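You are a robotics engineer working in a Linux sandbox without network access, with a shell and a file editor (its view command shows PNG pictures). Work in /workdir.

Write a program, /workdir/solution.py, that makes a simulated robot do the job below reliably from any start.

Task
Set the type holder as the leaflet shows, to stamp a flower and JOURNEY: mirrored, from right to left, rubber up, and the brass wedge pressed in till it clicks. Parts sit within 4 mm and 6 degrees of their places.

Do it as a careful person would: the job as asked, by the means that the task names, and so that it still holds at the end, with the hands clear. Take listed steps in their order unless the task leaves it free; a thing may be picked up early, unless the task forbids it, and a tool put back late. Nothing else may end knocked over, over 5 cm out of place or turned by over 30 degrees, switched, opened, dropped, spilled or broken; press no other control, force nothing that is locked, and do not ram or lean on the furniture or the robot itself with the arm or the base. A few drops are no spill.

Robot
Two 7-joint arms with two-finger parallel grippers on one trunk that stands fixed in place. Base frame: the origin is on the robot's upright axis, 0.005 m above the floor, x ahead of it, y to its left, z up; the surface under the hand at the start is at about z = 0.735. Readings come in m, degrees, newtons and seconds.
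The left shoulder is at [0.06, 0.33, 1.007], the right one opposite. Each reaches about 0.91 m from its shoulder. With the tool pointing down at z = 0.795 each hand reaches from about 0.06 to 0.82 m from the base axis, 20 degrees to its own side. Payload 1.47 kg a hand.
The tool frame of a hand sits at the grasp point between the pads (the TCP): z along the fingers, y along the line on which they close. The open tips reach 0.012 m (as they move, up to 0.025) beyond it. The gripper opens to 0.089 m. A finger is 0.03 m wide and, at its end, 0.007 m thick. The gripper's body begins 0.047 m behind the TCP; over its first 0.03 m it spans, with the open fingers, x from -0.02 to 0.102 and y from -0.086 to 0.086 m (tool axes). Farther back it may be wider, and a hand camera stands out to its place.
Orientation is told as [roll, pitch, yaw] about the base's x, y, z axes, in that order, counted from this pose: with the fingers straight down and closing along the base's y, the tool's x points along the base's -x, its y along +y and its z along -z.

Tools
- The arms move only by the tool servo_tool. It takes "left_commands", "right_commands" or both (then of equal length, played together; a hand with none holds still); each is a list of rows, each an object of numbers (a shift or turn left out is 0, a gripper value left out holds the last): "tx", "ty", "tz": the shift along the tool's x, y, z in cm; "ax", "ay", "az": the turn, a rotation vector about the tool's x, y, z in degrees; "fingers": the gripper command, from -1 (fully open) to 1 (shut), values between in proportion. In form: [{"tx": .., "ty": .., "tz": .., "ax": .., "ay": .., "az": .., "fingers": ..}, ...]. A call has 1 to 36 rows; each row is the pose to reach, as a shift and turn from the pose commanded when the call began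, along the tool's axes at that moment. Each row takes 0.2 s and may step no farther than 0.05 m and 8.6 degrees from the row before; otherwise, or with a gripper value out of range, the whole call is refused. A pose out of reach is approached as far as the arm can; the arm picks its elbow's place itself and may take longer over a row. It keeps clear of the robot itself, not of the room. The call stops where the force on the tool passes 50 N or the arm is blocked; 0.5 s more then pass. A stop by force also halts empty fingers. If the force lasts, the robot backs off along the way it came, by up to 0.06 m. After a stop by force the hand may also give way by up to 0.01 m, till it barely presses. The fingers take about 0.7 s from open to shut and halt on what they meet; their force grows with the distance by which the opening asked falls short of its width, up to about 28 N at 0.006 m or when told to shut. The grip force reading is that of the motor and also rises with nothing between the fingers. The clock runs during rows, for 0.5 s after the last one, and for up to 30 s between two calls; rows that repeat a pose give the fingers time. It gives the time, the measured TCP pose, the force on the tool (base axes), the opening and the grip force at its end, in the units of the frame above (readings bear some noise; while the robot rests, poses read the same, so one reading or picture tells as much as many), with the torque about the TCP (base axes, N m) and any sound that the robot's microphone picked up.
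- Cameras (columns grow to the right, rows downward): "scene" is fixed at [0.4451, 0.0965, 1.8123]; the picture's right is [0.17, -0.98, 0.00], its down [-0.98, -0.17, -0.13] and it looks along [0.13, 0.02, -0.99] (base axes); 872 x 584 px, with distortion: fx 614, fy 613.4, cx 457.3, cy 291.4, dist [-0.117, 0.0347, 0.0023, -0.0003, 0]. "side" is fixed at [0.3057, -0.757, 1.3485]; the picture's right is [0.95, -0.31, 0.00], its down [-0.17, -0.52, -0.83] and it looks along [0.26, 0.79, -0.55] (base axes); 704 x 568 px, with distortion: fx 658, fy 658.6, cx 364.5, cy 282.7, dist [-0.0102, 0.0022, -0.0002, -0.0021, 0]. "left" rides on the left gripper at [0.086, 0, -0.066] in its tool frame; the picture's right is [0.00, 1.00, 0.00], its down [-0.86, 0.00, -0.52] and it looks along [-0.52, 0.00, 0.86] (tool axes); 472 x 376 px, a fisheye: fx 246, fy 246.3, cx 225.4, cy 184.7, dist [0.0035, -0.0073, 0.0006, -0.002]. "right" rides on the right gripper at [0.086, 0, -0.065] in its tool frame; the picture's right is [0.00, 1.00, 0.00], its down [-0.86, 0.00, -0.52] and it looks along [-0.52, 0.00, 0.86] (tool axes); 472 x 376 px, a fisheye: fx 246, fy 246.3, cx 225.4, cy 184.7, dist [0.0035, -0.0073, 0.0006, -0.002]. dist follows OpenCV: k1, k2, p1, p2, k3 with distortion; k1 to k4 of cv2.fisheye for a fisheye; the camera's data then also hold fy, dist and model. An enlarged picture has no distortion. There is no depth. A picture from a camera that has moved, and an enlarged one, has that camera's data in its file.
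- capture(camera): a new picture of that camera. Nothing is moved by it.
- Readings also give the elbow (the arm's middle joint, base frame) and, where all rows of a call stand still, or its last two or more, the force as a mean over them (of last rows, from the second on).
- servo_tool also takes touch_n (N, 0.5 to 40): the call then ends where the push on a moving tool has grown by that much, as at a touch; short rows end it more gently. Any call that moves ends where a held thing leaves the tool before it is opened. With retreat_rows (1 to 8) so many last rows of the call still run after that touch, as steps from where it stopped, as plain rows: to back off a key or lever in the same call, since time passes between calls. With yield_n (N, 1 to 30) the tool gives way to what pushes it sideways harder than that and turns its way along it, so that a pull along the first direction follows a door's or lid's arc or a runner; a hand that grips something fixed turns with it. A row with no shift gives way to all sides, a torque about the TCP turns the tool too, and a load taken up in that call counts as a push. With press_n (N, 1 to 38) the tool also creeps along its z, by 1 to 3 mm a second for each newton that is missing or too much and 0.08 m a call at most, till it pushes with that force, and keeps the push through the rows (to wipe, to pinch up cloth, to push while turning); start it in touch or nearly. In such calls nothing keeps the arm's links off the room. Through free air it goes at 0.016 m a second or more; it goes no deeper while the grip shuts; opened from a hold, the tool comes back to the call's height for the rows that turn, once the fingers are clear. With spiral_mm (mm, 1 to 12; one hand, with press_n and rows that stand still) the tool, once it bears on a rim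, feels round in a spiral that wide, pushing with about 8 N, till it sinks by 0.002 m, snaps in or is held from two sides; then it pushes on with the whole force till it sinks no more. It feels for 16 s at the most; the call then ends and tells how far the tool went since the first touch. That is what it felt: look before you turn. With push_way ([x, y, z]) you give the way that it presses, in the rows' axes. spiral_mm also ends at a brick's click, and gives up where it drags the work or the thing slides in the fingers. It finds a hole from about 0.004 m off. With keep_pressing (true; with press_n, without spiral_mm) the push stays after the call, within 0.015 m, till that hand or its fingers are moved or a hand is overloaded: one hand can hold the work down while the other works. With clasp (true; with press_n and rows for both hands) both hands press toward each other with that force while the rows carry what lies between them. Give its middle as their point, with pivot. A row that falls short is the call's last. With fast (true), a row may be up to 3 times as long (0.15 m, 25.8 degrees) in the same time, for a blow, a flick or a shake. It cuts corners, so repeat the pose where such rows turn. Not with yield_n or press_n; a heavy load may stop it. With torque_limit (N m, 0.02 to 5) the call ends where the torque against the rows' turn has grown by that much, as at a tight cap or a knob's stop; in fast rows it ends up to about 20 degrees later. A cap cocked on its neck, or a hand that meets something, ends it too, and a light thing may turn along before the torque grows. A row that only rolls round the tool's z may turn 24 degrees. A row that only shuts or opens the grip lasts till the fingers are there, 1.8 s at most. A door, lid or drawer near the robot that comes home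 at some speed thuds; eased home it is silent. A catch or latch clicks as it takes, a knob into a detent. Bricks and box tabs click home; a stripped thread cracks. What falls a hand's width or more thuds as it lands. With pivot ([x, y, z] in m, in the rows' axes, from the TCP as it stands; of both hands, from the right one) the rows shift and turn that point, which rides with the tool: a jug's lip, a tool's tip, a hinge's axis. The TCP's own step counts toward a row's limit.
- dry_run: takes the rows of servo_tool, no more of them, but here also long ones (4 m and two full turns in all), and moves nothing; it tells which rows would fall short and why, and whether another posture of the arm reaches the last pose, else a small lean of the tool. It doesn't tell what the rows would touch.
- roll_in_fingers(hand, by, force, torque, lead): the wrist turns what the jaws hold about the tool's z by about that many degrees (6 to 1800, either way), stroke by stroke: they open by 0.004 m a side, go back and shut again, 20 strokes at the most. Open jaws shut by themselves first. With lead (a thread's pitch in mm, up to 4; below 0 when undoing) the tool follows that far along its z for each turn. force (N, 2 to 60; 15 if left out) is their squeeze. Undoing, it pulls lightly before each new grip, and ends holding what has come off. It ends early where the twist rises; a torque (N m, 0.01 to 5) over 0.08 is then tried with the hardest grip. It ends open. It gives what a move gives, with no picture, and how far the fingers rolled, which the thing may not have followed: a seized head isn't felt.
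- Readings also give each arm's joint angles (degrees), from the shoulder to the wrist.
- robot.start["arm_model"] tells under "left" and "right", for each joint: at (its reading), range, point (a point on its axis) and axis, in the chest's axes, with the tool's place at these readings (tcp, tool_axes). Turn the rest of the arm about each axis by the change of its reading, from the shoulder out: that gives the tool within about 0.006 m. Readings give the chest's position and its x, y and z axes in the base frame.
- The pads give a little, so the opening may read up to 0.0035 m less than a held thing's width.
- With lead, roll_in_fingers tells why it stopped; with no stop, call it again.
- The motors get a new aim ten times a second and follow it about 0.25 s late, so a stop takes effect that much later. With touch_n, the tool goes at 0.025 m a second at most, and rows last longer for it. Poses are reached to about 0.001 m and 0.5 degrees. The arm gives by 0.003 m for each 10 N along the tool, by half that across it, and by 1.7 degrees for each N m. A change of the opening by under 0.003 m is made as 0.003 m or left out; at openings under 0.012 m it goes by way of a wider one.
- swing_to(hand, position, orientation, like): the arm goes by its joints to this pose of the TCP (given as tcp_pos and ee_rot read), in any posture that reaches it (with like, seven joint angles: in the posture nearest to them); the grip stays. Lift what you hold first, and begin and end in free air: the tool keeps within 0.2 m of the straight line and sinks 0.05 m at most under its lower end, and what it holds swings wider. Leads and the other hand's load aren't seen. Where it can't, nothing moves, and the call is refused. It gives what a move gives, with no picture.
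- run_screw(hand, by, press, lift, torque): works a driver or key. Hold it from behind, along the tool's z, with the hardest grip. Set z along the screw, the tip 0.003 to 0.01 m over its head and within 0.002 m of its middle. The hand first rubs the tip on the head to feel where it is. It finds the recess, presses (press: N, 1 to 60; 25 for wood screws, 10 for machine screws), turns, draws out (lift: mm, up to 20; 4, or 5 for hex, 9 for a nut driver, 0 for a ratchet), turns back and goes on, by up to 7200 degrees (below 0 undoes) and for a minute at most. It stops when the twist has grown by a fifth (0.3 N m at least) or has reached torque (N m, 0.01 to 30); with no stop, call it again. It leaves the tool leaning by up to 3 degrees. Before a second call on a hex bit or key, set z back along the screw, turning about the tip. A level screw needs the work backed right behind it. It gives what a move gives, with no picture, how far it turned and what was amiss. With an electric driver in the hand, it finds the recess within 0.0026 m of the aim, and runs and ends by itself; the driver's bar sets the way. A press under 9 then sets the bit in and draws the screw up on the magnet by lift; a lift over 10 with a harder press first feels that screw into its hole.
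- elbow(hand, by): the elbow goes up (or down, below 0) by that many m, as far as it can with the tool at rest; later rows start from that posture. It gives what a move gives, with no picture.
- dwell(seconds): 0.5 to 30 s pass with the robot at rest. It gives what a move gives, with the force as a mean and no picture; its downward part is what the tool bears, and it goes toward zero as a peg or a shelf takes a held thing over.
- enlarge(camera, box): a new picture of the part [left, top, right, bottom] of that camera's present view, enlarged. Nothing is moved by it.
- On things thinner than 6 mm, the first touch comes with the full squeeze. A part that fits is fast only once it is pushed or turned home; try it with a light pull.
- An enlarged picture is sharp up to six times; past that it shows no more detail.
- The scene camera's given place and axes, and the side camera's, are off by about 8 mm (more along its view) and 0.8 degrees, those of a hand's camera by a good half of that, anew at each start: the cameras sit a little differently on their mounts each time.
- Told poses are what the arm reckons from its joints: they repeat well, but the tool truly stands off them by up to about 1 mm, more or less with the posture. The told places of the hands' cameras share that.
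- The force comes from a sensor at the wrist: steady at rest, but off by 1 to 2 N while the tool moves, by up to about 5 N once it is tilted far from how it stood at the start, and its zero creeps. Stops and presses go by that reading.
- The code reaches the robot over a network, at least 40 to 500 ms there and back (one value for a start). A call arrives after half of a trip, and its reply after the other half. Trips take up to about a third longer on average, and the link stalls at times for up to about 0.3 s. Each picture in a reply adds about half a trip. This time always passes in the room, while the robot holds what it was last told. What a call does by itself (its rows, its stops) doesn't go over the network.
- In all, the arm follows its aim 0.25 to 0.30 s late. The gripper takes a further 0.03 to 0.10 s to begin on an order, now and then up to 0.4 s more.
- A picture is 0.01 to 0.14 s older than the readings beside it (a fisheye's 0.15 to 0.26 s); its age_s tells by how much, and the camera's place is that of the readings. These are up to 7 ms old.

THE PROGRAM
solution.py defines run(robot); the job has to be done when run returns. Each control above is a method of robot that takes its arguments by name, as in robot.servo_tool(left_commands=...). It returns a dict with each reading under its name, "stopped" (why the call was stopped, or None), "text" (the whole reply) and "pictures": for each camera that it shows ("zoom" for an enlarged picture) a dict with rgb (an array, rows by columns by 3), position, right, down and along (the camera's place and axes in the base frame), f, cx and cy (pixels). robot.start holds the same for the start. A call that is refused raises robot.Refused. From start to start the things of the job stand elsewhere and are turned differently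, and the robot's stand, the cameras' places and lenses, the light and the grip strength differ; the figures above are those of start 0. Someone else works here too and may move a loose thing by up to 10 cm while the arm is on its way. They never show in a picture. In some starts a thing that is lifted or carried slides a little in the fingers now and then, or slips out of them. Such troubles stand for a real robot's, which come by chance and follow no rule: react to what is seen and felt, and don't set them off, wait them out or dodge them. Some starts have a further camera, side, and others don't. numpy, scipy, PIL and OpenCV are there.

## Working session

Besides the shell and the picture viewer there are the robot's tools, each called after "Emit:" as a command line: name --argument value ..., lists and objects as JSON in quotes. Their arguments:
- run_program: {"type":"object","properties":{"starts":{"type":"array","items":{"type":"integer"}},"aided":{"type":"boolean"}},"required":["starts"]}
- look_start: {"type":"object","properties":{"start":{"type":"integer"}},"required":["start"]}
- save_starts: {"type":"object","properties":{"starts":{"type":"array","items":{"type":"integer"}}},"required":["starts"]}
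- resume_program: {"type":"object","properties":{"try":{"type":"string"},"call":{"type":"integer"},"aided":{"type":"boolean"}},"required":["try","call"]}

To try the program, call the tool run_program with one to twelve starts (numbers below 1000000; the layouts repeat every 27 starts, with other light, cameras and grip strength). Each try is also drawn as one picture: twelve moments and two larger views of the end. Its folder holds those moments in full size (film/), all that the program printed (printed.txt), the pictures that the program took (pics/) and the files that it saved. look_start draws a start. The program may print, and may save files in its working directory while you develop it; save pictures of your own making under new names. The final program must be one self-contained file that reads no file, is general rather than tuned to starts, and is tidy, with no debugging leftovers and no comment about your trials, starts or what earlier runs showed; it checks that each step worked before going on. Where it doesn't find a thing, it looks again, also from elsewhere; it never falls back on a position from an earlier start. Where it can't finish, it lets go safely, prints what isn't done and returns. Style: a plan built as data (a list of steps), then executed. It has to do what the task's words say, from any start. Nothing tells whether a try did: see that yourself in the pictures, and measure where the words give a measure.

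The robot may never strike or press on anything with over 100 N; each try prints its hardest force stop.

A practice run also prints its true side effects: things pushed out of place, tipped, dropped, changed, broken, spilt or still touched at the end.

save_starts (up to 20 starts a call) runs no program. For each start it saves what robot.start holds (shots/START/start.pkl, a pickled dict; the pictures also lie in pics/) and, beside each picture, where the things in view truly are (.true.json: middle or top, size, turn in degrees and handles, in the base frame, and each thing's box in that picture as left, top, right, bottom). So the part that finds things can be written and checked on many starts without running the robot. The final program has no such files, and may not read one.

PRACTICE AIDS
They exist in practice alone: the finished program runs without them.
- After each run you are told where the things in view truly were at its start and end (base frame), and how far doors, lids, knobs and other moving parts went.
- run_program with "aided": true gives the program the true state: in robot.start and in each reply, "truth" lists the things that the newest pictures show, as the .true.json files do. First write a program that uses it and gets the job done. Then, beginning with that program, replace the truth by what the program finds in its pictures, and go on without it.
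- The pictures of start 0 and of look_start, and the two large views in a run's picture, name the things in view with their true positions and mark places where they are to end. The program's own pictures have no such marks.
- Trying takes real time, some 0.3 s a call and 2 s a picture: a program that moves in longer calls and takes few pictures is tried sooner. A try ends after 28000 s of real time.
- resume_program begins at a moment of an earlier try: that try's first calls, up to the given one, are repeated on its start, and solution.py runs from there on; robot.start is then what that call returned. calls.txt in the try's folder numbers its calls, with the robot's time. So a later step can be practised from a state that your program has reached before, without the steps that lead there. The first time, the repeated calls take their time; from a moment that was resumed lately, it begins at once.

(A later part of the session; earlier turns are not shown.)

View /workdir/my/m.png

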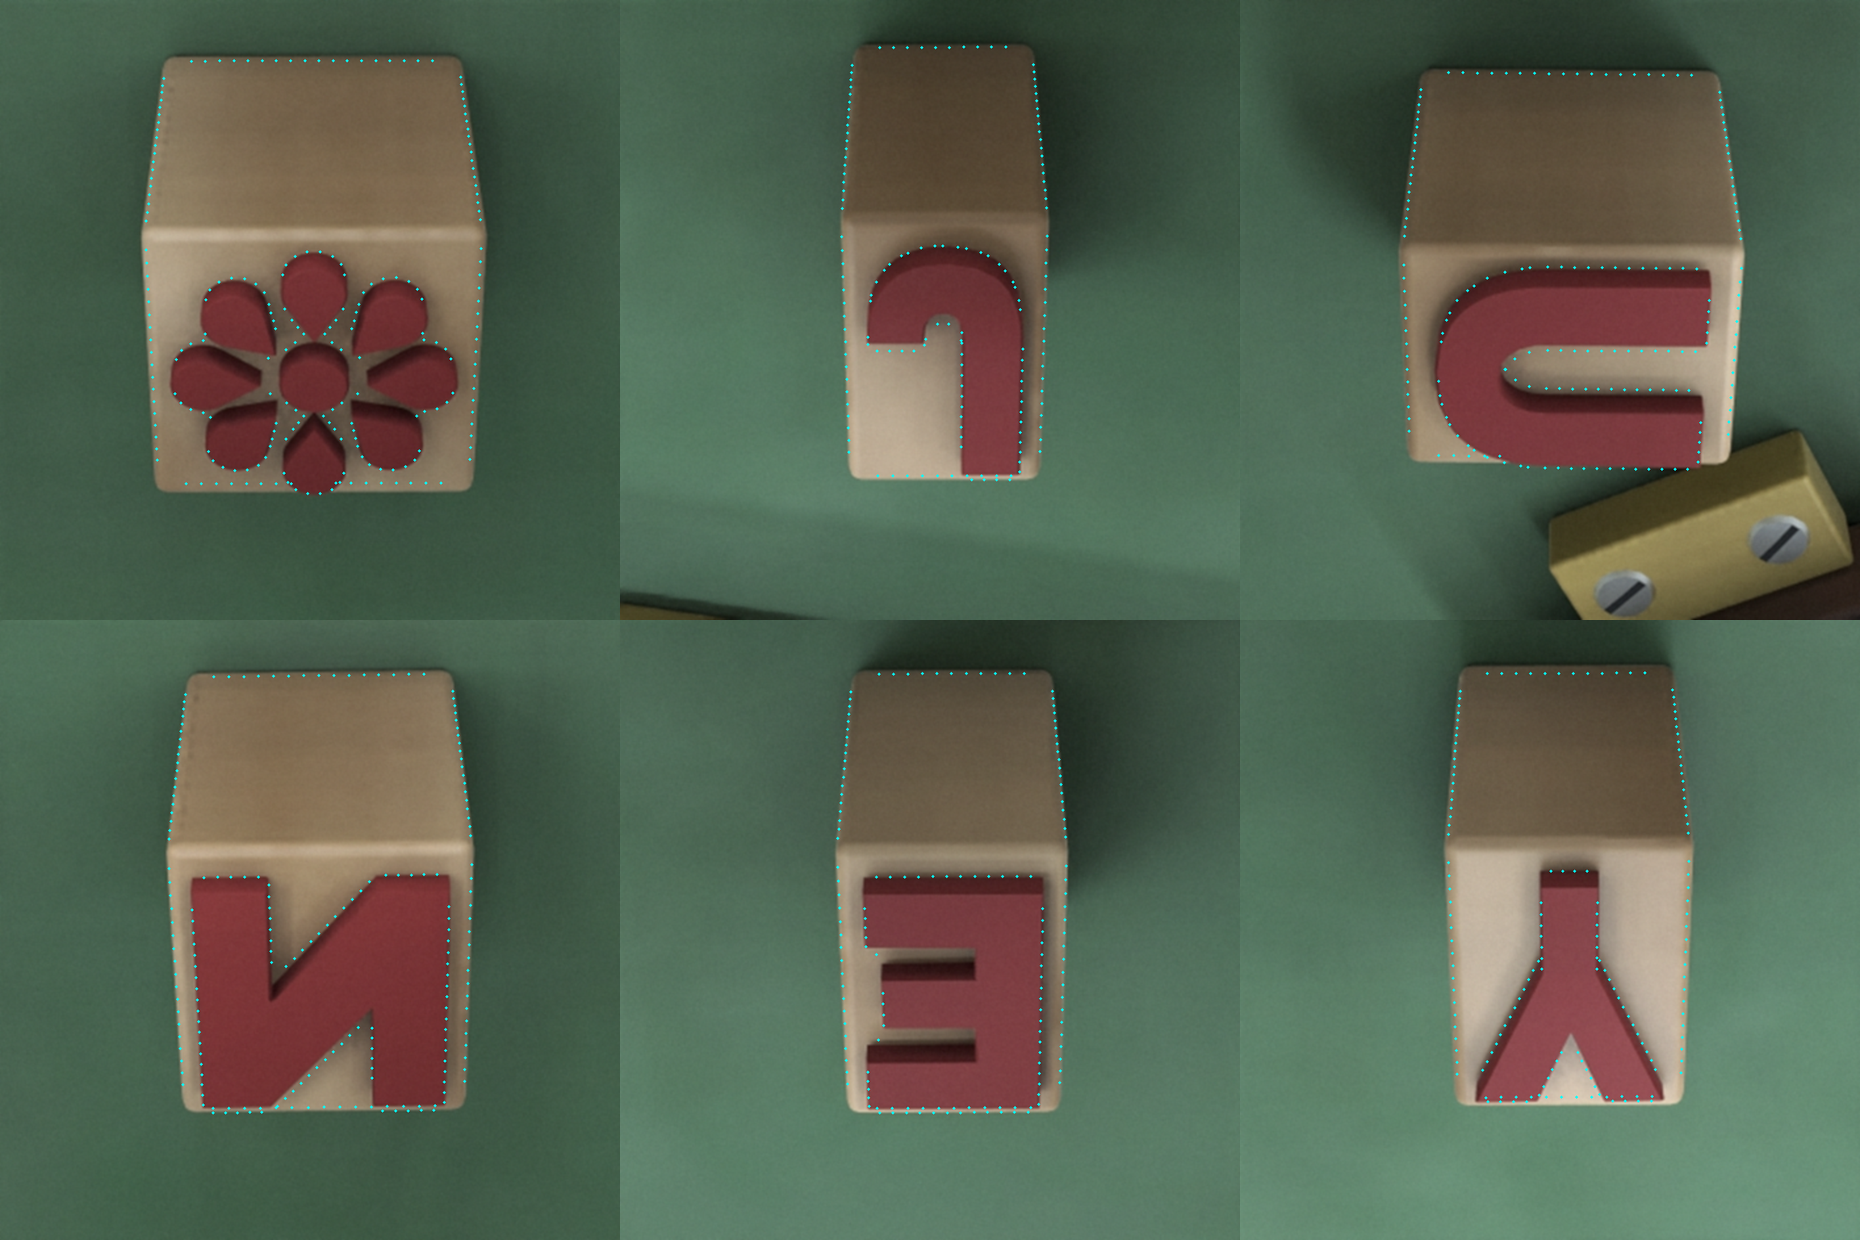

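```bash
cd /workdir && ls -la . dev src my runs && cat src/a_shapes.py
```

```text
.:
total 40
drwxr-xr-x  9 agent agent 4096 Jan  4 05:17 .
drwxr-xr-x 22 root  root  4096 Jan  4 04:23 ..
drwxr-xr-x  2 agent agent 4096 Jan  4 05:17 dev
drwxr-xr-x  2 agent agent 4096 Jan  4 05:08 my
drwxr-xr-x  2 agent agent 4096 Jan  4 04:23 pics
drwxr-xr-x  8 agent agent 4096 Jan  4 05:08 runs
drwxr-xr-x 22 agent agent 4096 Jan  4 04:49 shots
-rw-r--r--  1 agent agent 4067 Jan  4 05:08 solution.py
drwxr-xr-x  2 agent agent 4096 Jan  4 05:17 src
drwxr-xr-x  3 agent agent 4096 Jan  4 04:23 start0

dev:
total 48
drwxr-xr-x 2 agent agent 4096 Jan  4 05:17 .
drwxr-xr-x 9 agent agent 4096 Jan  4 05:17 ..
-rw-r--r-- 1 agent agent 2438 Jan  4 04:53 base.py
-rw-r--r-- 1 agent agent 2214 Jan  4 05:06 m1.py
-rw-r--r-- 1 agent agent 2512 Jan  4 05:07 m2.py
-rw-r--r-- 1 agent agent 1136 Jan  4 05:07 m3.py
-rw-r--r-- 1 agent agent 1931 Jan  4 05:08 m4.py
-rw-r--r-- 1 agent agent 1244 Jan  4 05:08 m5.py
-rw-r--r-- 1 agent agent  669 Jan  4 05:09 m6.py
-rw-r--r-- 1 agent agent 1728 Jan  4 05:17 m7.py
-rw-r--r-- 1 agent agent 1985 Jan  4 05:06 meas.py
-rw-r--r-- 1 agent agent  620 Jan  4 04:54 mont.py

my:
total 42000
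drwxr-xr-x 2 agent agent     4096 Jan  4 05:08 .
drwxr-xr-x 9 agent agent     4096 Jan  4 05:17 ..
-rw-r--r-- 1 agent agent      176 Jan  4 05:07 fix19.npy
-rw-r--r-- 1 agent agent  4060651 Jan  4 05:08 glyph_masks.pkl
-rw-r--r-- 1 agent agent     6577 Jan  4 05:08 glyphs.pkl
-rw-r--r-- 1 agent agent  2105532 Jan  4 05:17 m.png
-rw-r--r-- 1 agent agent 26750564 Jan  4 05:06 m1.pkl
-rw-r--r-- 1 agent agent  2512887 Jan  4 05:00 m2.png
-rw-r--r-- 1 agent agent  4603657 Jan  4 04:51 scenes0.png
-rw-r--r-- 1 agent agent  2942889 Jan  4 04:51 scenes1.png

runs:
total 32
drwxr-xr-x 8 agent agent 4096 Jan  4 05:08 .
drwxr-xr-x 9 agent agent 4096 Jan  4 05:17 ..
drwxr-xr-x 4 agent agent 4096 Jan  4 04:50 002_start0
drwxr-xr-x 4 agent agent 4096 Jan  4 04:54 003_start0
drwxr-xr-x 4 agent agent 4096 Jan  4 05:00 004_start19
drwxr-xr-x 4 agent agent 4096 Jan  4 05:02 005_start19
drwxr-xr-x 4 agent agent 4096 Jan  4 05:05 006_start19
drwxr-xr-x 4 agent agent 4096 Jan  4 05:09 007_start19

src:
total 32
drwxr-xr-x 2 agent agent  4096 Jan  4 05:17 .
drwxr-xr-x 9 agent agent  4096 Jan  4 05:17 ..
-rw-r--r-- 1 agent agent  6897 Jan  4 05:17 a_shapes.py
-rw-r--r-- 1 agent agent 12304 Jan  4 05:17 b_vision.py
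"""Set a word stamp: a flower and JOURNEY go into the type holder, then the brass wedge is pressed in.

The scene camera finds the parts, a hand camera measures them from close by, and touch ends every
set-down. Shapes are given in mm at the kit's nominal size; all else is in m, degrees and N.
"""
import itertools
from dataclasses import dataclass, field

import cv2
import numpy as np
from scipy.ndimage import gaussian_filter1d
from scipy.spatial.transform import Rotation

MM = 0.001
UP = np.array([0.0, 0.0, 1.0])


class Trouble(Exception):
    """A step did not go as meant; the text says what was seen or felt."""


# ------------------------------------------------------------------------------------------------
# Poses
# ------------------------------------------------------------------------------------------------

def turn(axis, degrees):
    """The 4 x 4 pose of a turn about the axis 'x', 'y' or 'z'."""
    i, j = {"x": (1, 2), "y": (2, 0), "z": (0, 1)}[axis]
    pose = np.eye(4)
    pose[i, i] = pose[j, j] = np.cos(np.radians(degrees))
    pose[j, i] = np.sin(np.radians(degrees))
    pose[i, j] = -pose[j, i]
    return pose


def shift(x=0.0, y=0.0, z=0.0):
    pose = np.eye(4)
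    pose[:3, 3] = x, y, z
    return pose


def nudge(x):
    """The pose of a shift x[:3] with a turn by the rotation vector x[3:6] (degrees)."""
    pose = shift(*x[:3])
    pose[:3, :3] = cv2.Rodrigues(np.radians(np.asarray(x[3:6], float)))[0]
    return pose


def carry(pose, points):
    return np.asarray(points, float) @ pose[:3, :3].T + pose[:3, 3]


def inverse(pose):
    return np.linalg.inv(pose)


def unit(vectors):
    return vectors / np.maximum(np.linalg.norm(vectors, axis=-1, keepdims=True), 1e-12)


def wrap(degrees):
    return (degrees + 180.0) % 360.0 - 180.0


def bearing(vector):
    return float(np.degrees(np.arctan2(vector[1], vector[0])))


def angle_between(a, b):
    """The size of the turn from one pose to another."""
    return float(np.degrees(np.arccos(np.clip((np.trace(a[:3, :3].T @ b[:3, :3]) - 1) / 2, -1, 1))))


def corners(low, high):
    return np.array(list(itertools.product(*zip(low, high))), float)


# ------------------------------------------------------------------------------------------------
# The kit. A part's frame is at the middle of its foot: x along the line of type towards the
# flower's end, y towards the top of the letters, z up. The holder's frame is turned alike.
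# ------------------------------------------------------------------------------------------------

DEPTH, WOOD_HEIGHT, TYPE_HEIGHT = 24.0, 25.0, 27.8
HOLDER_LENGTH, HOLDER_WIDTH, HOLDER_HEIGHT = 193.4, 42.0, 23.1
END_WALL, CHANNEL_WIDTH, FLOOR_HEIGHT, PIN_FROM_END = 10.8, 24.8, 11.6, 19.0
EDGE_RADIUS = 0.8


def outline(text):
    return np.array([point.split(",") for point in text.split()], float)


def with_half_turn(points):
    return np.vstack([points, -points])


def with_mirror_image(points):
    return np.vstack([points, points[::-1] * [-1, 1]])


def arc(x, radius, start, end, count):
    angles = np.radians(np.linspace(start, end, count))
    return np.column_stack([x + radius * np.cos(angles), radius * np.sin(angles)])


PETAL = np.vstack([arc(7.93, 2.28, -123, 123, 11), [3.75, 0.0]])

# The raised rubber as seen from above; it lies to the left of each outline.
GLYPHS = {
    "flower": [arc(0, 2.47, 0, 337.5, 16)] + [PETAL @ turn("z", a)[:2, :2] for a in range(0, 360, 45)],
    "J": [outline("-5.5,9.5 -5.5,-3.3 -5.2,-5.5 -4.65,-6.9 -3.5,-8.45 -2.1,-9.2 -0.4,-9.55 1.2,-9.5 "
                  "2.1,-9.2 3.5,-8.45 4.6,-7.05 5.1,-5.8 5.4,-4.3 5.45,-2.45 1.5,-2.45 1.3,-4.05 0.9,-4.7 "
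                  "0.15,-5 -0.7,-4.65 -1.05,-4.05 -1.25,-2.7 -1.25,9.5")],
    "O": [with_half_turn(outline("0,9.55 -2.1,9.4 -4.4,8.8 -6.1,7.9 -7.2,7 -8.15,5.7 -8.9,4.2 -9.4,2.2 "
                                 "-9.55,0 -9.4,-2.2 -8.9,-4.2 -8.15,-5.7 -7.2,-7 -6.1,-7.9 -4.4,-8.8 -2.1,-9.4")),
          with_half_turn(outline("0.9,5.05 2.2,4.5 3.05,3.6 3.45,2.85 3.72,1.4 3.72,-1.4 3.45,-2.85 "
                                 "3.05,-3.6 2.2,-4.5 0.9,-5.05"))],
    "U": [with_mirror_image(outline("-0.5,-5 -1.7,-4.5 -2.5,-3.55 -2.85,-2.45 -2.9,9.5 -8.1,9.5 -8.1,-2.5 "
                                    "-7.85,-4.1 -7.4,-5.5 -6.8,-6.6 -5.6,-7.85 -4.55,-8.55 -2.8,-9.2 -0.7,-9.5"))],
    "R": [outline("7.35,9.52 -2.8,9.52 -4.5,8.9 -5.85,7.65 -6.85,5.3 -7,3.85 -6.85,2.4 -6.05,0.3 -5.35,-0.65 "
                  "-4.1,-1.55 -7.35,-9.5 -2.05,-9.5 0.65,-2.65 2.52,-2.65 2.52,-9.5 7.35,-9.5"),
          outline("-1.5,4.85 -0.7,5.2 2.48,5.2 2.48,1.66 -0.85,1.66 -1.75,2.3 -2.05,3.1 -2,4")],
    "N": [with_half_turn(outline("-3.6,9.52 -8.8,9.52 -8.8,-9.52 -3.85,-9.52 3.58,-0.4"))],
    "E": [outline("-5.95,9.52 -5.95,4.95 1.63,4.95 1.63,2.3 -4.9,2.3 -4.9,-2.05 1.63,-2.05 1.63,-5 "
                  "-6.17,-5 -6.17,-9.52 6.18,-9.52 6.18,9.52")],
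    "Y": [with_mirror_image(outline("-0.02,3.3 -2.5,9.52 -6.85,9.52 -1.97,-2.2 -1.97,-9.52"))],
}


@dataclass
class Part:
    name: str
    size: np.ndarray      # width along the line, depth, height
    body: np.ndarray      # corners of the convex body, set in by its edges' radius
    radius: float
    glyph: list           # outlines of the rubber; empty for the wedge
    alike: tuple          # turns about z that leave it the same

    @property
    def middle(self):
        return UP * self.size[2] / 2


def type_block(name, width, alike=(0,)):
    inner = np.array([width / 2, DEPTH / 2, WOOD_HEIGHT]) - EDGE_RADIUS
    body = corners([-inner[0], -inner[1], EDGE_RADIUS], inner)
    return Part(name, np.array([width, DEPTH, TYPE_HEIGHT]), body, EDGE_RADIUS, GLYPHS[name], alike)


WEDGE = Part("wedge", np.array([15.4, DEPTH, 23.1]),
             np.vstack([corners([-7.7, -12, 5.8], [7.7, 12, 23.1]), corners([-6.4, -11.7, 0], [6.4, 11.7, 0])[::2]]),
             0.0, [], (0, 180))
BLOCKS = [type_block("flower", 24.0, (0, 90, 180, 270)), type_block("J", 14.43),
          type_block("O", 22.57, (0, 180)), type_block("U", 19.69), type_block("R", 18.27),
          type_block("N", 21.12, (0, 180)), type_block("E", 15.86), type_block("Y", 17.13)]
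PARTS = {part.name: part for part in BLOCKS + [WEDGE]}

# The turns that lay a part on each of its faces; the first leaves it standing.
FACES = [np.eye(4), turn("y", 90), turn("y", -90), turn("x", 90), turn("x", -90), turn("x", 180)]


def line_places():
    """Each part's x in the holder: the blocks share the channel's slack, the wedge is on its pin."""
    pin, end = PIN_FROM_END - HOLDER_LENGTH / 2, HOLDER_LENGTH / 2 - END_WALL
    slack = end - pin - WEDGE.size[0] / 2 - sum(block.size[0] for block in BLOCKS)
    places = {WEDGE.name: pin}
    for block in BLOCKS:
        end -= slack / (len(BLOCKS) + 1) + block.size[0]
        places[block.name] = end + block.size[0] / 2
    return places


PLACES = line_places()
```

```bash
cd /workdir && cat src/b_vision.py && cat dev/base.py && cat dev/mont.py && cat dev/m7.py
```

```text
# ------------------------------------------------------------------------------------------------
# Pictures
# ------------------------------------------------------------------------------------------------

class View:
    """A picture and its camera. `fix` corrects the camera's told place; `tone` is the mat's colour."""

    def __init__(self, picture, fix, tone):
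        self.picture, self.fix, self.tone = picture, fix, tone
        u, _, vt = np.linalg.svd(np.column_stack([picture["right"], picture["down"], picture["along"]]))
        self.told = shift(*picture["position"])
        self.told[:3, :3] = u @ vt
        self.cues = {}

    @property
    def eye(self):
        return (self.told @ self.fix)[:3, 3]

    def project(self, points):
        """The points' pixels, and the pixels to a metre at each."""
        camera, picture = self.told @ self.fix, self.picture
        local = (np.asarray(points, float) - camera[:3, 3]) @ camera[:3, :3]
        depth = np.maximum(local[..., 2], 1e-3)
        x, y = local[..., 0] / depth, local[..., 1] / depth
        r, k = np.hypot(x, y) + 1e-12, picture.get("dist")
        if picture.get("model") == "fisheye":
            a = np.arctan(r)
            gain = a * (1 + k[0] * a ** 2 + k[1] * a ** 4 + k[2] * a ** 6 + k[3] * a ** 8) / r
            x, y = x * gain, y * gain
        elif k is not None:
            q = np.minimum(r, 1.2) ** 2
            gain = 1 + k[0] * q + k[1] * q ** 2 + k[4] * q ** 3
            x, y = (x * gain + 2 * k[2] * x * y + k[3] * (r * r + 2 * x * x),
                    y * gain + 2 * k[3] * x * y + k[2] * (r * r + 2 * y * y))
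        pixels = np.stack([picture["f"] * x + picture["cx"],
                           picture.get("fy", picture["f"]) * y + picture["cy"]], axis=-1)
        return pixels, picture["f"] / depth

    def shows(self, points, margin=3.0):
        pixels = self.project(points)[0]
        rows, columns = self.picture["rgb"].shape[:2]
        return ((pixels > margin) & (pixels < np.array([columns, rows]) - 1 - margin)).all(axis=-1)

    def cue(self, name):
        """'colour': log RGB; 'red' and 'warm': how much redder and warmer than the mat."""
        if not self.cues:
            log = np.log(cv2.GaussianBlur(self.picture["rgb"].astype(np.float32), (0, 0), 0.8) + 6)
            red = log[..., 0] - log[..., 1] - np.float32(self.tone[0])
            warm = red + log[..., 0] - log[..., 2] - np.float32(self.tone[1])
            self.cues = {"colour": log, "red": red, "warm": warm, "solid": np.clip(warm, 0.15, 0.85)}
        return self.cues[name]

    def at(self, name, pixels):
        pixels = pixels.astype(np.float32)
        return cv2.remap(self.cue(name), pixels[..., 0], pixels[..., 1], cv2.INTER_LINEAR,
                         borderMode=cv2.BORDER_REPLICATE)

    def sample(self, name, points):
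        """A cue at a grid of points."""
        return self.at(name, self.project(points)[0])


def level_grid(middle, half_x, half_y, step):
    """Points of a level plane: x grows with the column, y with the row."""
    nx, ny = round(half_x / step), round(half_y / step)
    x, y = np.meshgrid(np.arange(-nx, nx + 1) * step, np.arange(-ny, ny + 1) * step)
    return np.stack([x, y, np.zeros_like(x)], axis=-1) + middle


def mat_tone(picture, grid):
    """The mat's log red/green and log red/blue: the usual colour among the greener half of the grid."""
    view = View(picture, np.eye(4), (0.0, 0.0))
    log = view.sample("colour", grid)[view.shows(grid)]
    tones = log[:, :1] - log[:, 1:]
    return np.median(tones[tones[:, 0] <= np.percentile(tones[:, 0], 70)], axis=0)


# ------------------------------------------------------------------------------------------------
# Fitting a shape's edges to pictures
# ------------------------------------------------------------------------------------------------

@dataclass
class Edges:
    """Points on edges, in a shape's frame. The cue falls off across them, `radius` beyond the point."""
    points: np.ndarray
    along: np.ndarray
    outward: np.ndarray
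    radius: float
    cue: str

    def only(self, keep):
        return Edges(self.points[keep], self.along[keep], self.outward[keep], self.radius, self.cue)


def edge_points(segments, spacing, radius, cue, margin=0.0):
    """Edges from (start, end, outward) triples, kept `margin` away from the ends."""
    rows = []
    for start, end, outward in segments:
        start, end = np.asarray(start, float), np.asarray(end, float)
        length = np.linalg.norm(end - start)
        if length > 2 * margin + 0.3:
            count = int(np.ceil((length - 2 * margin) / spacing))
            for way in margin + (np.arange(count) + 0.5) * (length - 2 * margin) / count:
                rows.append([start + (end - start) * way / length, (end - start) / length, outward])
    rows = np.array(rows, float).reshape(-1, 3, 3)
    return Edges(rows[:, 0], rows[:, 1], rows[:, 2], radius, cue)


def rubber_rim(part):
    segments = [((*a, TYPE_HEIGHT), (*b, TYPE_HEIGHT), unit(np.array([b[1] - a[1], a[0] - b[0], 0.0])))
                for line in part.glyph for a, b in zip(line, np.roll(line, -1, axis=0))]
    return edge_points(segments, 1.0, 0.0, "red", margin=0.25)


def rubber_mask(part):
    """The glyph at ten pixels to the mm, about the pixel (150, 150)."""
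    mask = np.zeros((301, 301), np.uint8)
    return cv2.fillPoly(mask, [np.round(line * 10 + 150).astype(np.int32) for line in part.glyph], 1)


RIMS = {block.name: rubber_rim(block) for block in BLOCKS}
RUBBER = {block.name: rubber_mask(block) for block in BLOCKS}


def meets_rubber(part, eye, points):
    """Whether the lines of sight through these points pass through the rubber."""
    rays, hit = points - eye, np.zeros(len(points), bool)
    for z in np.linspace(WOOD_HEIGHT, TYPE_HEIGHT, 5):
        where = eye[:2] + rays[:, :2] * ((z - eye[2]) / (rays[:, 2:] + 1e-9))
        index = np.clip(np.round(where * 10 + 150), 0, 300).astype(int)
        hit |= RUBBER[part.name][index[:, 1], index[:, 0]] > 0
    return hit


def glyph_edges(part, eye):
    """The border of the red as seen from the eye: the rubber's foot where its wall shows, else its top."""
    rim = RIMS[part.name]
    if unit(eye - UP * TYPE_HEIGHT)[2] < 0.3:
        return rim.only(np.zeros(len(rim.points), bool))
    points = rim.points.copy()
    points[((eye - points) * rim.outward).sum(axis=1) > 0, 2] = WOOD_HEIGHT
    free = ~meets_rubber(part, eye, points + 0.7 * rim.outward)
    return Edges(points, rim.along, rim.outward, 0.0, "red").only(free)


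def silhouette_edges(part, eye, cue="solid"):
    """The outline of the part's body as seen from the eye."""
    sight = unit(part.middle - eye)
    plane = np.linalg.svd(sight[None])[2][1:]
    rays = part.body - eye
    hull = cv2.convexHull(np.float32(100 * rays @ plane.T / (rays @ sight)[:, None]), returnPoints=False)[:, 0]
    segments = []
    for a, b in zip(part.body[hull], part.body[np.roll(hull, -1)]):
        outward = unit(np.cross(a - eye, b - eye))
        if np.linalg.norm(np.cross(b - a, sight)) > 2.5:
            segments.append((a, b, outward * np.sign(outward @ (a - part.middle))))
    edges = edge_points(segments, 1.2, part.radius, cue, margin=0.8)
    if part.glyph:
        edges = edges.only(~meets_rubber(part, eye, edges.points + (part.radius + 0.5) * edges.outward))
    return edges


def holder_edges(eye):
    """The rails' outer top edges and the brass stop's, where nothing of the holder shows beyond them."""
    x, y = HOLDER_LENGTH / 2 - EDGE_RADIUS, HOLDER_WIDTH / 2 - EDGE_RADIUS
    z, inner, stop = HOLDER_HEIGHT - EDGE_RADIUS, CHANNEL_WIDTH / 2, END_WALL - HOLDER_LENGTH / 2 - EDGE_RADIUS
    signs = list(itertools.product((-1, 1), (-1, 1)))
    on_mat = [((e * x, s * y, z), (e * (x - 32), s * y, z), (0, s, 0)) for e, s in signs]
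    on_mat += [((e * x, s * y, z), (e * x, s * (inner + 1.5), z), (e, 0, 0)) for e, s in signs] * 3
    others = [((-55, s * y, z), (55, s * y, z), (0, s, 0)) for s in (-1, 1)]
    others += [((stop, 2 - inner, z), (stop, inner - 2, z), (1, 0, 0))] * 2
    groups = [edge_points(on_mat, 2.0, EDGE_RADIUS, "solid", 1.0), edge_points(others, 2.5, EDGE_RADIUS, "colour")]
    return [e.only(((eye - e.points) * e.outward).sum(axis=1) < 0) for e in groups]


@dataclass
class Found:
    """Edge points with the pixels where the picture shows them."""
    view: View
    edges: Edges
    normals: np.ndarray
    pixels: np.ndarray
    clear: np.ndarray
    density: np.ndarray

    def misses(self, shape):
        """How far the shape's edges lie from those seen, in m."""
        pixels = self.view.project(carry(shape, self.edges.points))[0]
        return ((pixels - self.pixels) * self.normals).sum(axis=1) / self.density + self.edges.radius * MM


def find_edges(view, shape, edges, reach):
    """Look across each edge point, up to `reach` m either way, for the strongest step of its cue."""
    edges = edges.only(view.shows(carry(shape, edges.points), 6.0))
    if not len(edges.points):
        return None
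    pixels = view.project(carry(shape, edges.points))[0]
    along = unit(view.project(carry(shape, edges.points + 0.1 * edges.along))[0] - pixels)
    normals = np.column_stack([along[:, 1], -along[:, 0]])
    sight = unit(edges.points - carry(inverse(shape), view.eye))
    across = unit(np.cross(edges.along, sight))
    across *= np.sign((across * edges.outward).sum(axis=1))[:, None]
    density = ((view.project(carry(shape, edges.points + 0.1 * across))[0] - pixels) * normals).sum(axis=1)
    normals *= np.sign(density)[:, None]
    density = np.maximum(np.abs(density) / (0.1 * np.linalg.norm(shape[:3, 0])), 1.0)
    pixels = pixels + normals * (edges.radius * MM * density)[:, None]

    step = max(0.4, reach * np.median(density) / 16)
    ways = np.arange(-24, 25) * step
    profile = view.at(edges.cue, pixels[:, None] + ways[None, :, None] * normals[:, None])
    sigma = max(1.0, 0.8 / step)
    slope = -gaussian_filter1d(profile, sigma, axis=1, order=1, mode="nearest")
    slope = np.linalg.norm(slope, axis=2) if slope.ndim == 3 else slope
    span = max(reach * np.median(density), 2.5)
    best = np.clip((slope * np.exp(-0.5 * (ways / span) ** 2) * (np.abs(ways) <= span)).argmax(axis=1), 6, 42)
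    row = np.arange(len(best))
    a, b, c = slope[row, best - 1], slope[row, best], slope[row, best + 1]
    way = ways[best] + step * np.clip(0.5 * (a - c) / np.minimum(a - 2 * b + c, -1e-9), -1, 1)
    fall = profile[row, best - 6] - profile[row, best + 6]
    clear = (np.linalg.norm(fall, axis=1) if fall.ndim == 2 else fall) > 0.12
    return Found(view, edges, normals, pixels + normals * way[:, None], clear, density)


def fit(views, edges_from, model, spread, reaches, slack=0.1 * MM):
    """Fit a shape to the views.

    model(x) gives the matrix from the shape's mm to the base frame (and may set the views' fixes);
    x starts at zero and is expected within `spread`. edges_from(eye) lists the edges that show from
    an eye in the shape's frame. Returns x and the share of the edges that were seen where it puts them.
    """
    spread = np.asarray(spread, float)
    x, found = np.zeros(len(spread)), []

    def misses(at):
        shape = model(at)
        return np.concatenate([f.misses(shape) for f in found])

    for reach in reaches:
        shape = model(x)
        found = [find_edges(view, shape, edges, reach) for view in views
                 for edges in edges_from(carry(inverse(shape), view.eye))]
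        found = [f for f in found if f is not None]
        if not found:
            return x, 0.0
        clear, noise = np.concatenate([f.clear for f in found]), max(slack, reach / 5)
        for _ in range(4):
            miss = misses(x)
            slopes = np.column_stack([(misses(x + 1e-3 * d) - miss) / 1e-3 for d in np.diag(spread)])
            weight = 0.25 * clear / (noise ** 2 + miss ** 2)
            x = x - spread * np.linalg.solve(slopes.T @ (weight[:, None] * slopes) + np.eye(len(x)),
                                             slopes.T @ (weight * miss) + x / spread)
    allowed = np.maximum(2.5 * slack, 1.0 / np.concatenate([f.density for f in found]))
    return x, float(np.mean(clear & (np.abs(misses(x)) < allowed))) if len(clear) >= 20 else 0.0


import pickle, time, numpy as np, cv2
from scipy.spatial.transform import Rotation as Rot
R0=np.diag([-1.,1,-1])
def rot_of(rpy): return Rot.from_euler('xyz',rpy,degrees=True).as_matrix()@R0
def rpy_of(R): return Rot.from_matrix(R@R0).as_euler('xyz',degrees=True)
def tool(yaw,pitch=0): return Rot.from_euler('z',yaw,degrees=True).as_matrix()@R0@Rot.from_euler('y',pitch,degrees=True).as_matrix()
class D:
    def __init__(s,robot): s.r=robot; s.last=robot.start; s.log=[]
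    def pose(s,h): return np.array(s.last[h+'_tcp_pos']),rot_of(s.last[h+'_ee_rot'])
    def call(s,name,**k):
        t=time.time(); r=getattr(s.r,name)(**k)
        if 'left_tcp_pos' in r: s.last=r
        return r
    def move(s,h,p,R=None,f=None,step=0.04,hold=0,**k):
        p0,Ra=s.pose(h); R=Ra if R is None else R
        d=Ra.T@(np.array(p)-p0); rv=Rot.from_matrix(Ra.T@R).as_rotvec(degrees=True)
        n=max(1,int(np.ceil(max(np.linalg.norm(d)/step,np.linalg.norm(rv)/8))))
        rows=[]
        for i in list(range(1,n+1))+[n]*hold:
            a=i/n; row=dict(zip(('tx','ty','tz','ax','ay','az'),map(float,list(d*100*a)+list(rv*a))))
            if f is not None: row['fingers']=f
            rows.append(row)
        return s.call('servo_tool',**{h+'_commands':rows},**k)
    def swing(s,h,p,R,**k): return s.call('swing_to',hand=h,position=[float(x) for x in p],orientation=[float(x) for x in rpy_of(R)],**k)
    def zoom(s,cam,P,half,tag=''):
        pic=s.call('capture',camera=cam)['pictures'][cam]
        u,v=project(pic,np.array([P]))[0]
        H,W=pic['rgb'].shape[:2]
        u=min(max(u,half),W-half); v=min(max(v,half),H-half)
        z=s.call('enlarge',camera=cam,box=[int(u-half),int(v-half),int(u+half),int(v+half)])['pictures']['zoom']
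        s.log.append((tag,cam,z,pic,{k:v for k,v in s.last.items() if k not in('pictures',)}))
        return z
    def save(s): pickle.dump(s.log,open('log.pkl','wb'))
def project(pic,P):
    A=np.array([pic['right'],pic['down'],pic['along']]); X=(P-pic['position'])@A.T
    x,y=X[:,0]/X[:,2],X[:,1]/X[:,2]; r=np.hypot(x,y)+1e-12
    m=pic.get('model'); d=pic.get('dist')
    if m=='fisheye':
        t=np.arctan(r); k=t*(1+d[0]*t**2+d[1]*t**4+d[2]*t**6+d[3]*t**8)/r; x,y=x*k,y*k
    elif m=='radial':
        k=1+d[0]*r**2+d[1]*r**4+d[4]*r**6
        x,y=x*k+2*d[2]*x*y+d[3]*(r*r+2*x*x),y*k+d[2]*(r*r+2*y*y)+2*d[3]*x*y
    return np.c_[pic['f']*x+pic['cx'],pic.get('fy',pic['f'])*y+pic['cy']]
import sys,pickle,numpy as np
from PIL import Image
def mont(ims,cols,out,size=None):
    ims=[Image.fromarray(np.ascontiguousarray(i)) if not isinstance(i,Image.Image) else i for i in ims]
    if size: ims=[i.resize((size,int(size*i.size[1]/i.size[0])),Image.LANCZOS) for i in ims]
    w=max(i.size[0] for i in ims); h=max(i.size[1] for i in ims)
    M=Image.new('RGB',(w*min(cols,len(ims)),h*((len(ims)+cols-1)//cols)))
    for k,i in enumerate(ims): M.paste(i,((k%cols)*w,(k//cols)*h))
    M.save(out)
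if __name__=='__main__':
    L=pickle.load(open(sys.argv[1],'rb'))
    mont([l[2]['rgb'] for l in L],4,'my/m.png')
import sys; sys.path.insert(0,'dev')
exec(open('src/a_shapes.py').read()+open('src/b_vision.py').read())
import pickle,time
from mont import mont
x,names,L=pickle.load(open('my/m1.pkl','rb')); f=np.load('my/fix19.npy'); fix=nudge(np.r_[f[3:],np.degrees(f[:3])])
print(PLACES)
s=0.982
def draw(view,shape,groups,k=2):
    im=cv2.resize(view.picture['rgb'],None,fx=k,fy=k)
    for e in groups:
        for u in view.project(carry(shape,e.points+e.outward*e.radius))[0]: cv2.circle(im,tuple(int(a) for a in u*k+0.5),2,(0,255,255),-1)
    return im
for WH in (24.5,25,25.3,25.6,26):
  WOOD_HEIGHT=WH; out=[]; ims=[]; t=time.time()
  for tag,pic in L:
    if 'obl' not in tag: continue
    k=[i for i,n in enumerate(names) if tag.startswith(n)][0]; px,py,pz,a,w=x[9+5*k:14+5*k]
    key='flower' if 'flower' in tag else tag[7].upper(); part=type_block(key,PARTS[key].size[0])
    v=View(pic,fix,(-0.33,-0.2)); base=shift(px,py,0.7427)@turn('z',np.degrees(a))
    model=lambda x: base@nudge([x[0],x[1],x[2],0,0,x[3]])@np.diag([s*MM]*3+[1])
    xx,share=fit([v],lambda eye:[glyph_edges(part,eye)],model,[2e-3,2e-3,2e-3,3],[2e-3,1e-3,5e-4,3e-4])
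    sh=model(xx); eye=carry(inverse(sh),v.eye)
    F=find_edges(v,sh,glyph_edges(part,eye),3e-4); m=F.misses(sh); base_=F.edges.points[:,2]<27
    S=find_edges(v,sh,silhouette_edges(part,eye),1e-3); ms=S.misses(sh); lo=S.edges.points[:,2]<1; hi=S.edges.points[:,2]>WH-1
    out.append([share,np.median(np.abs(m))*1e3,np.median(m[base_])*1e3,np.median(m[~base_])*1e3,np.median(ms[lo])*1e3,np.median(ms[hi])*1e3,xx[2]*1e3])
    ims.append(draw(v,sh,[F.edges,S.edges]))
  print(WH,np.round(np.nanmedian(out,0),3),np.min(out,0)[0],time.time()-t)
  if WH==25: mont(ims[::4][:6],3,'my/m.png',620)
```

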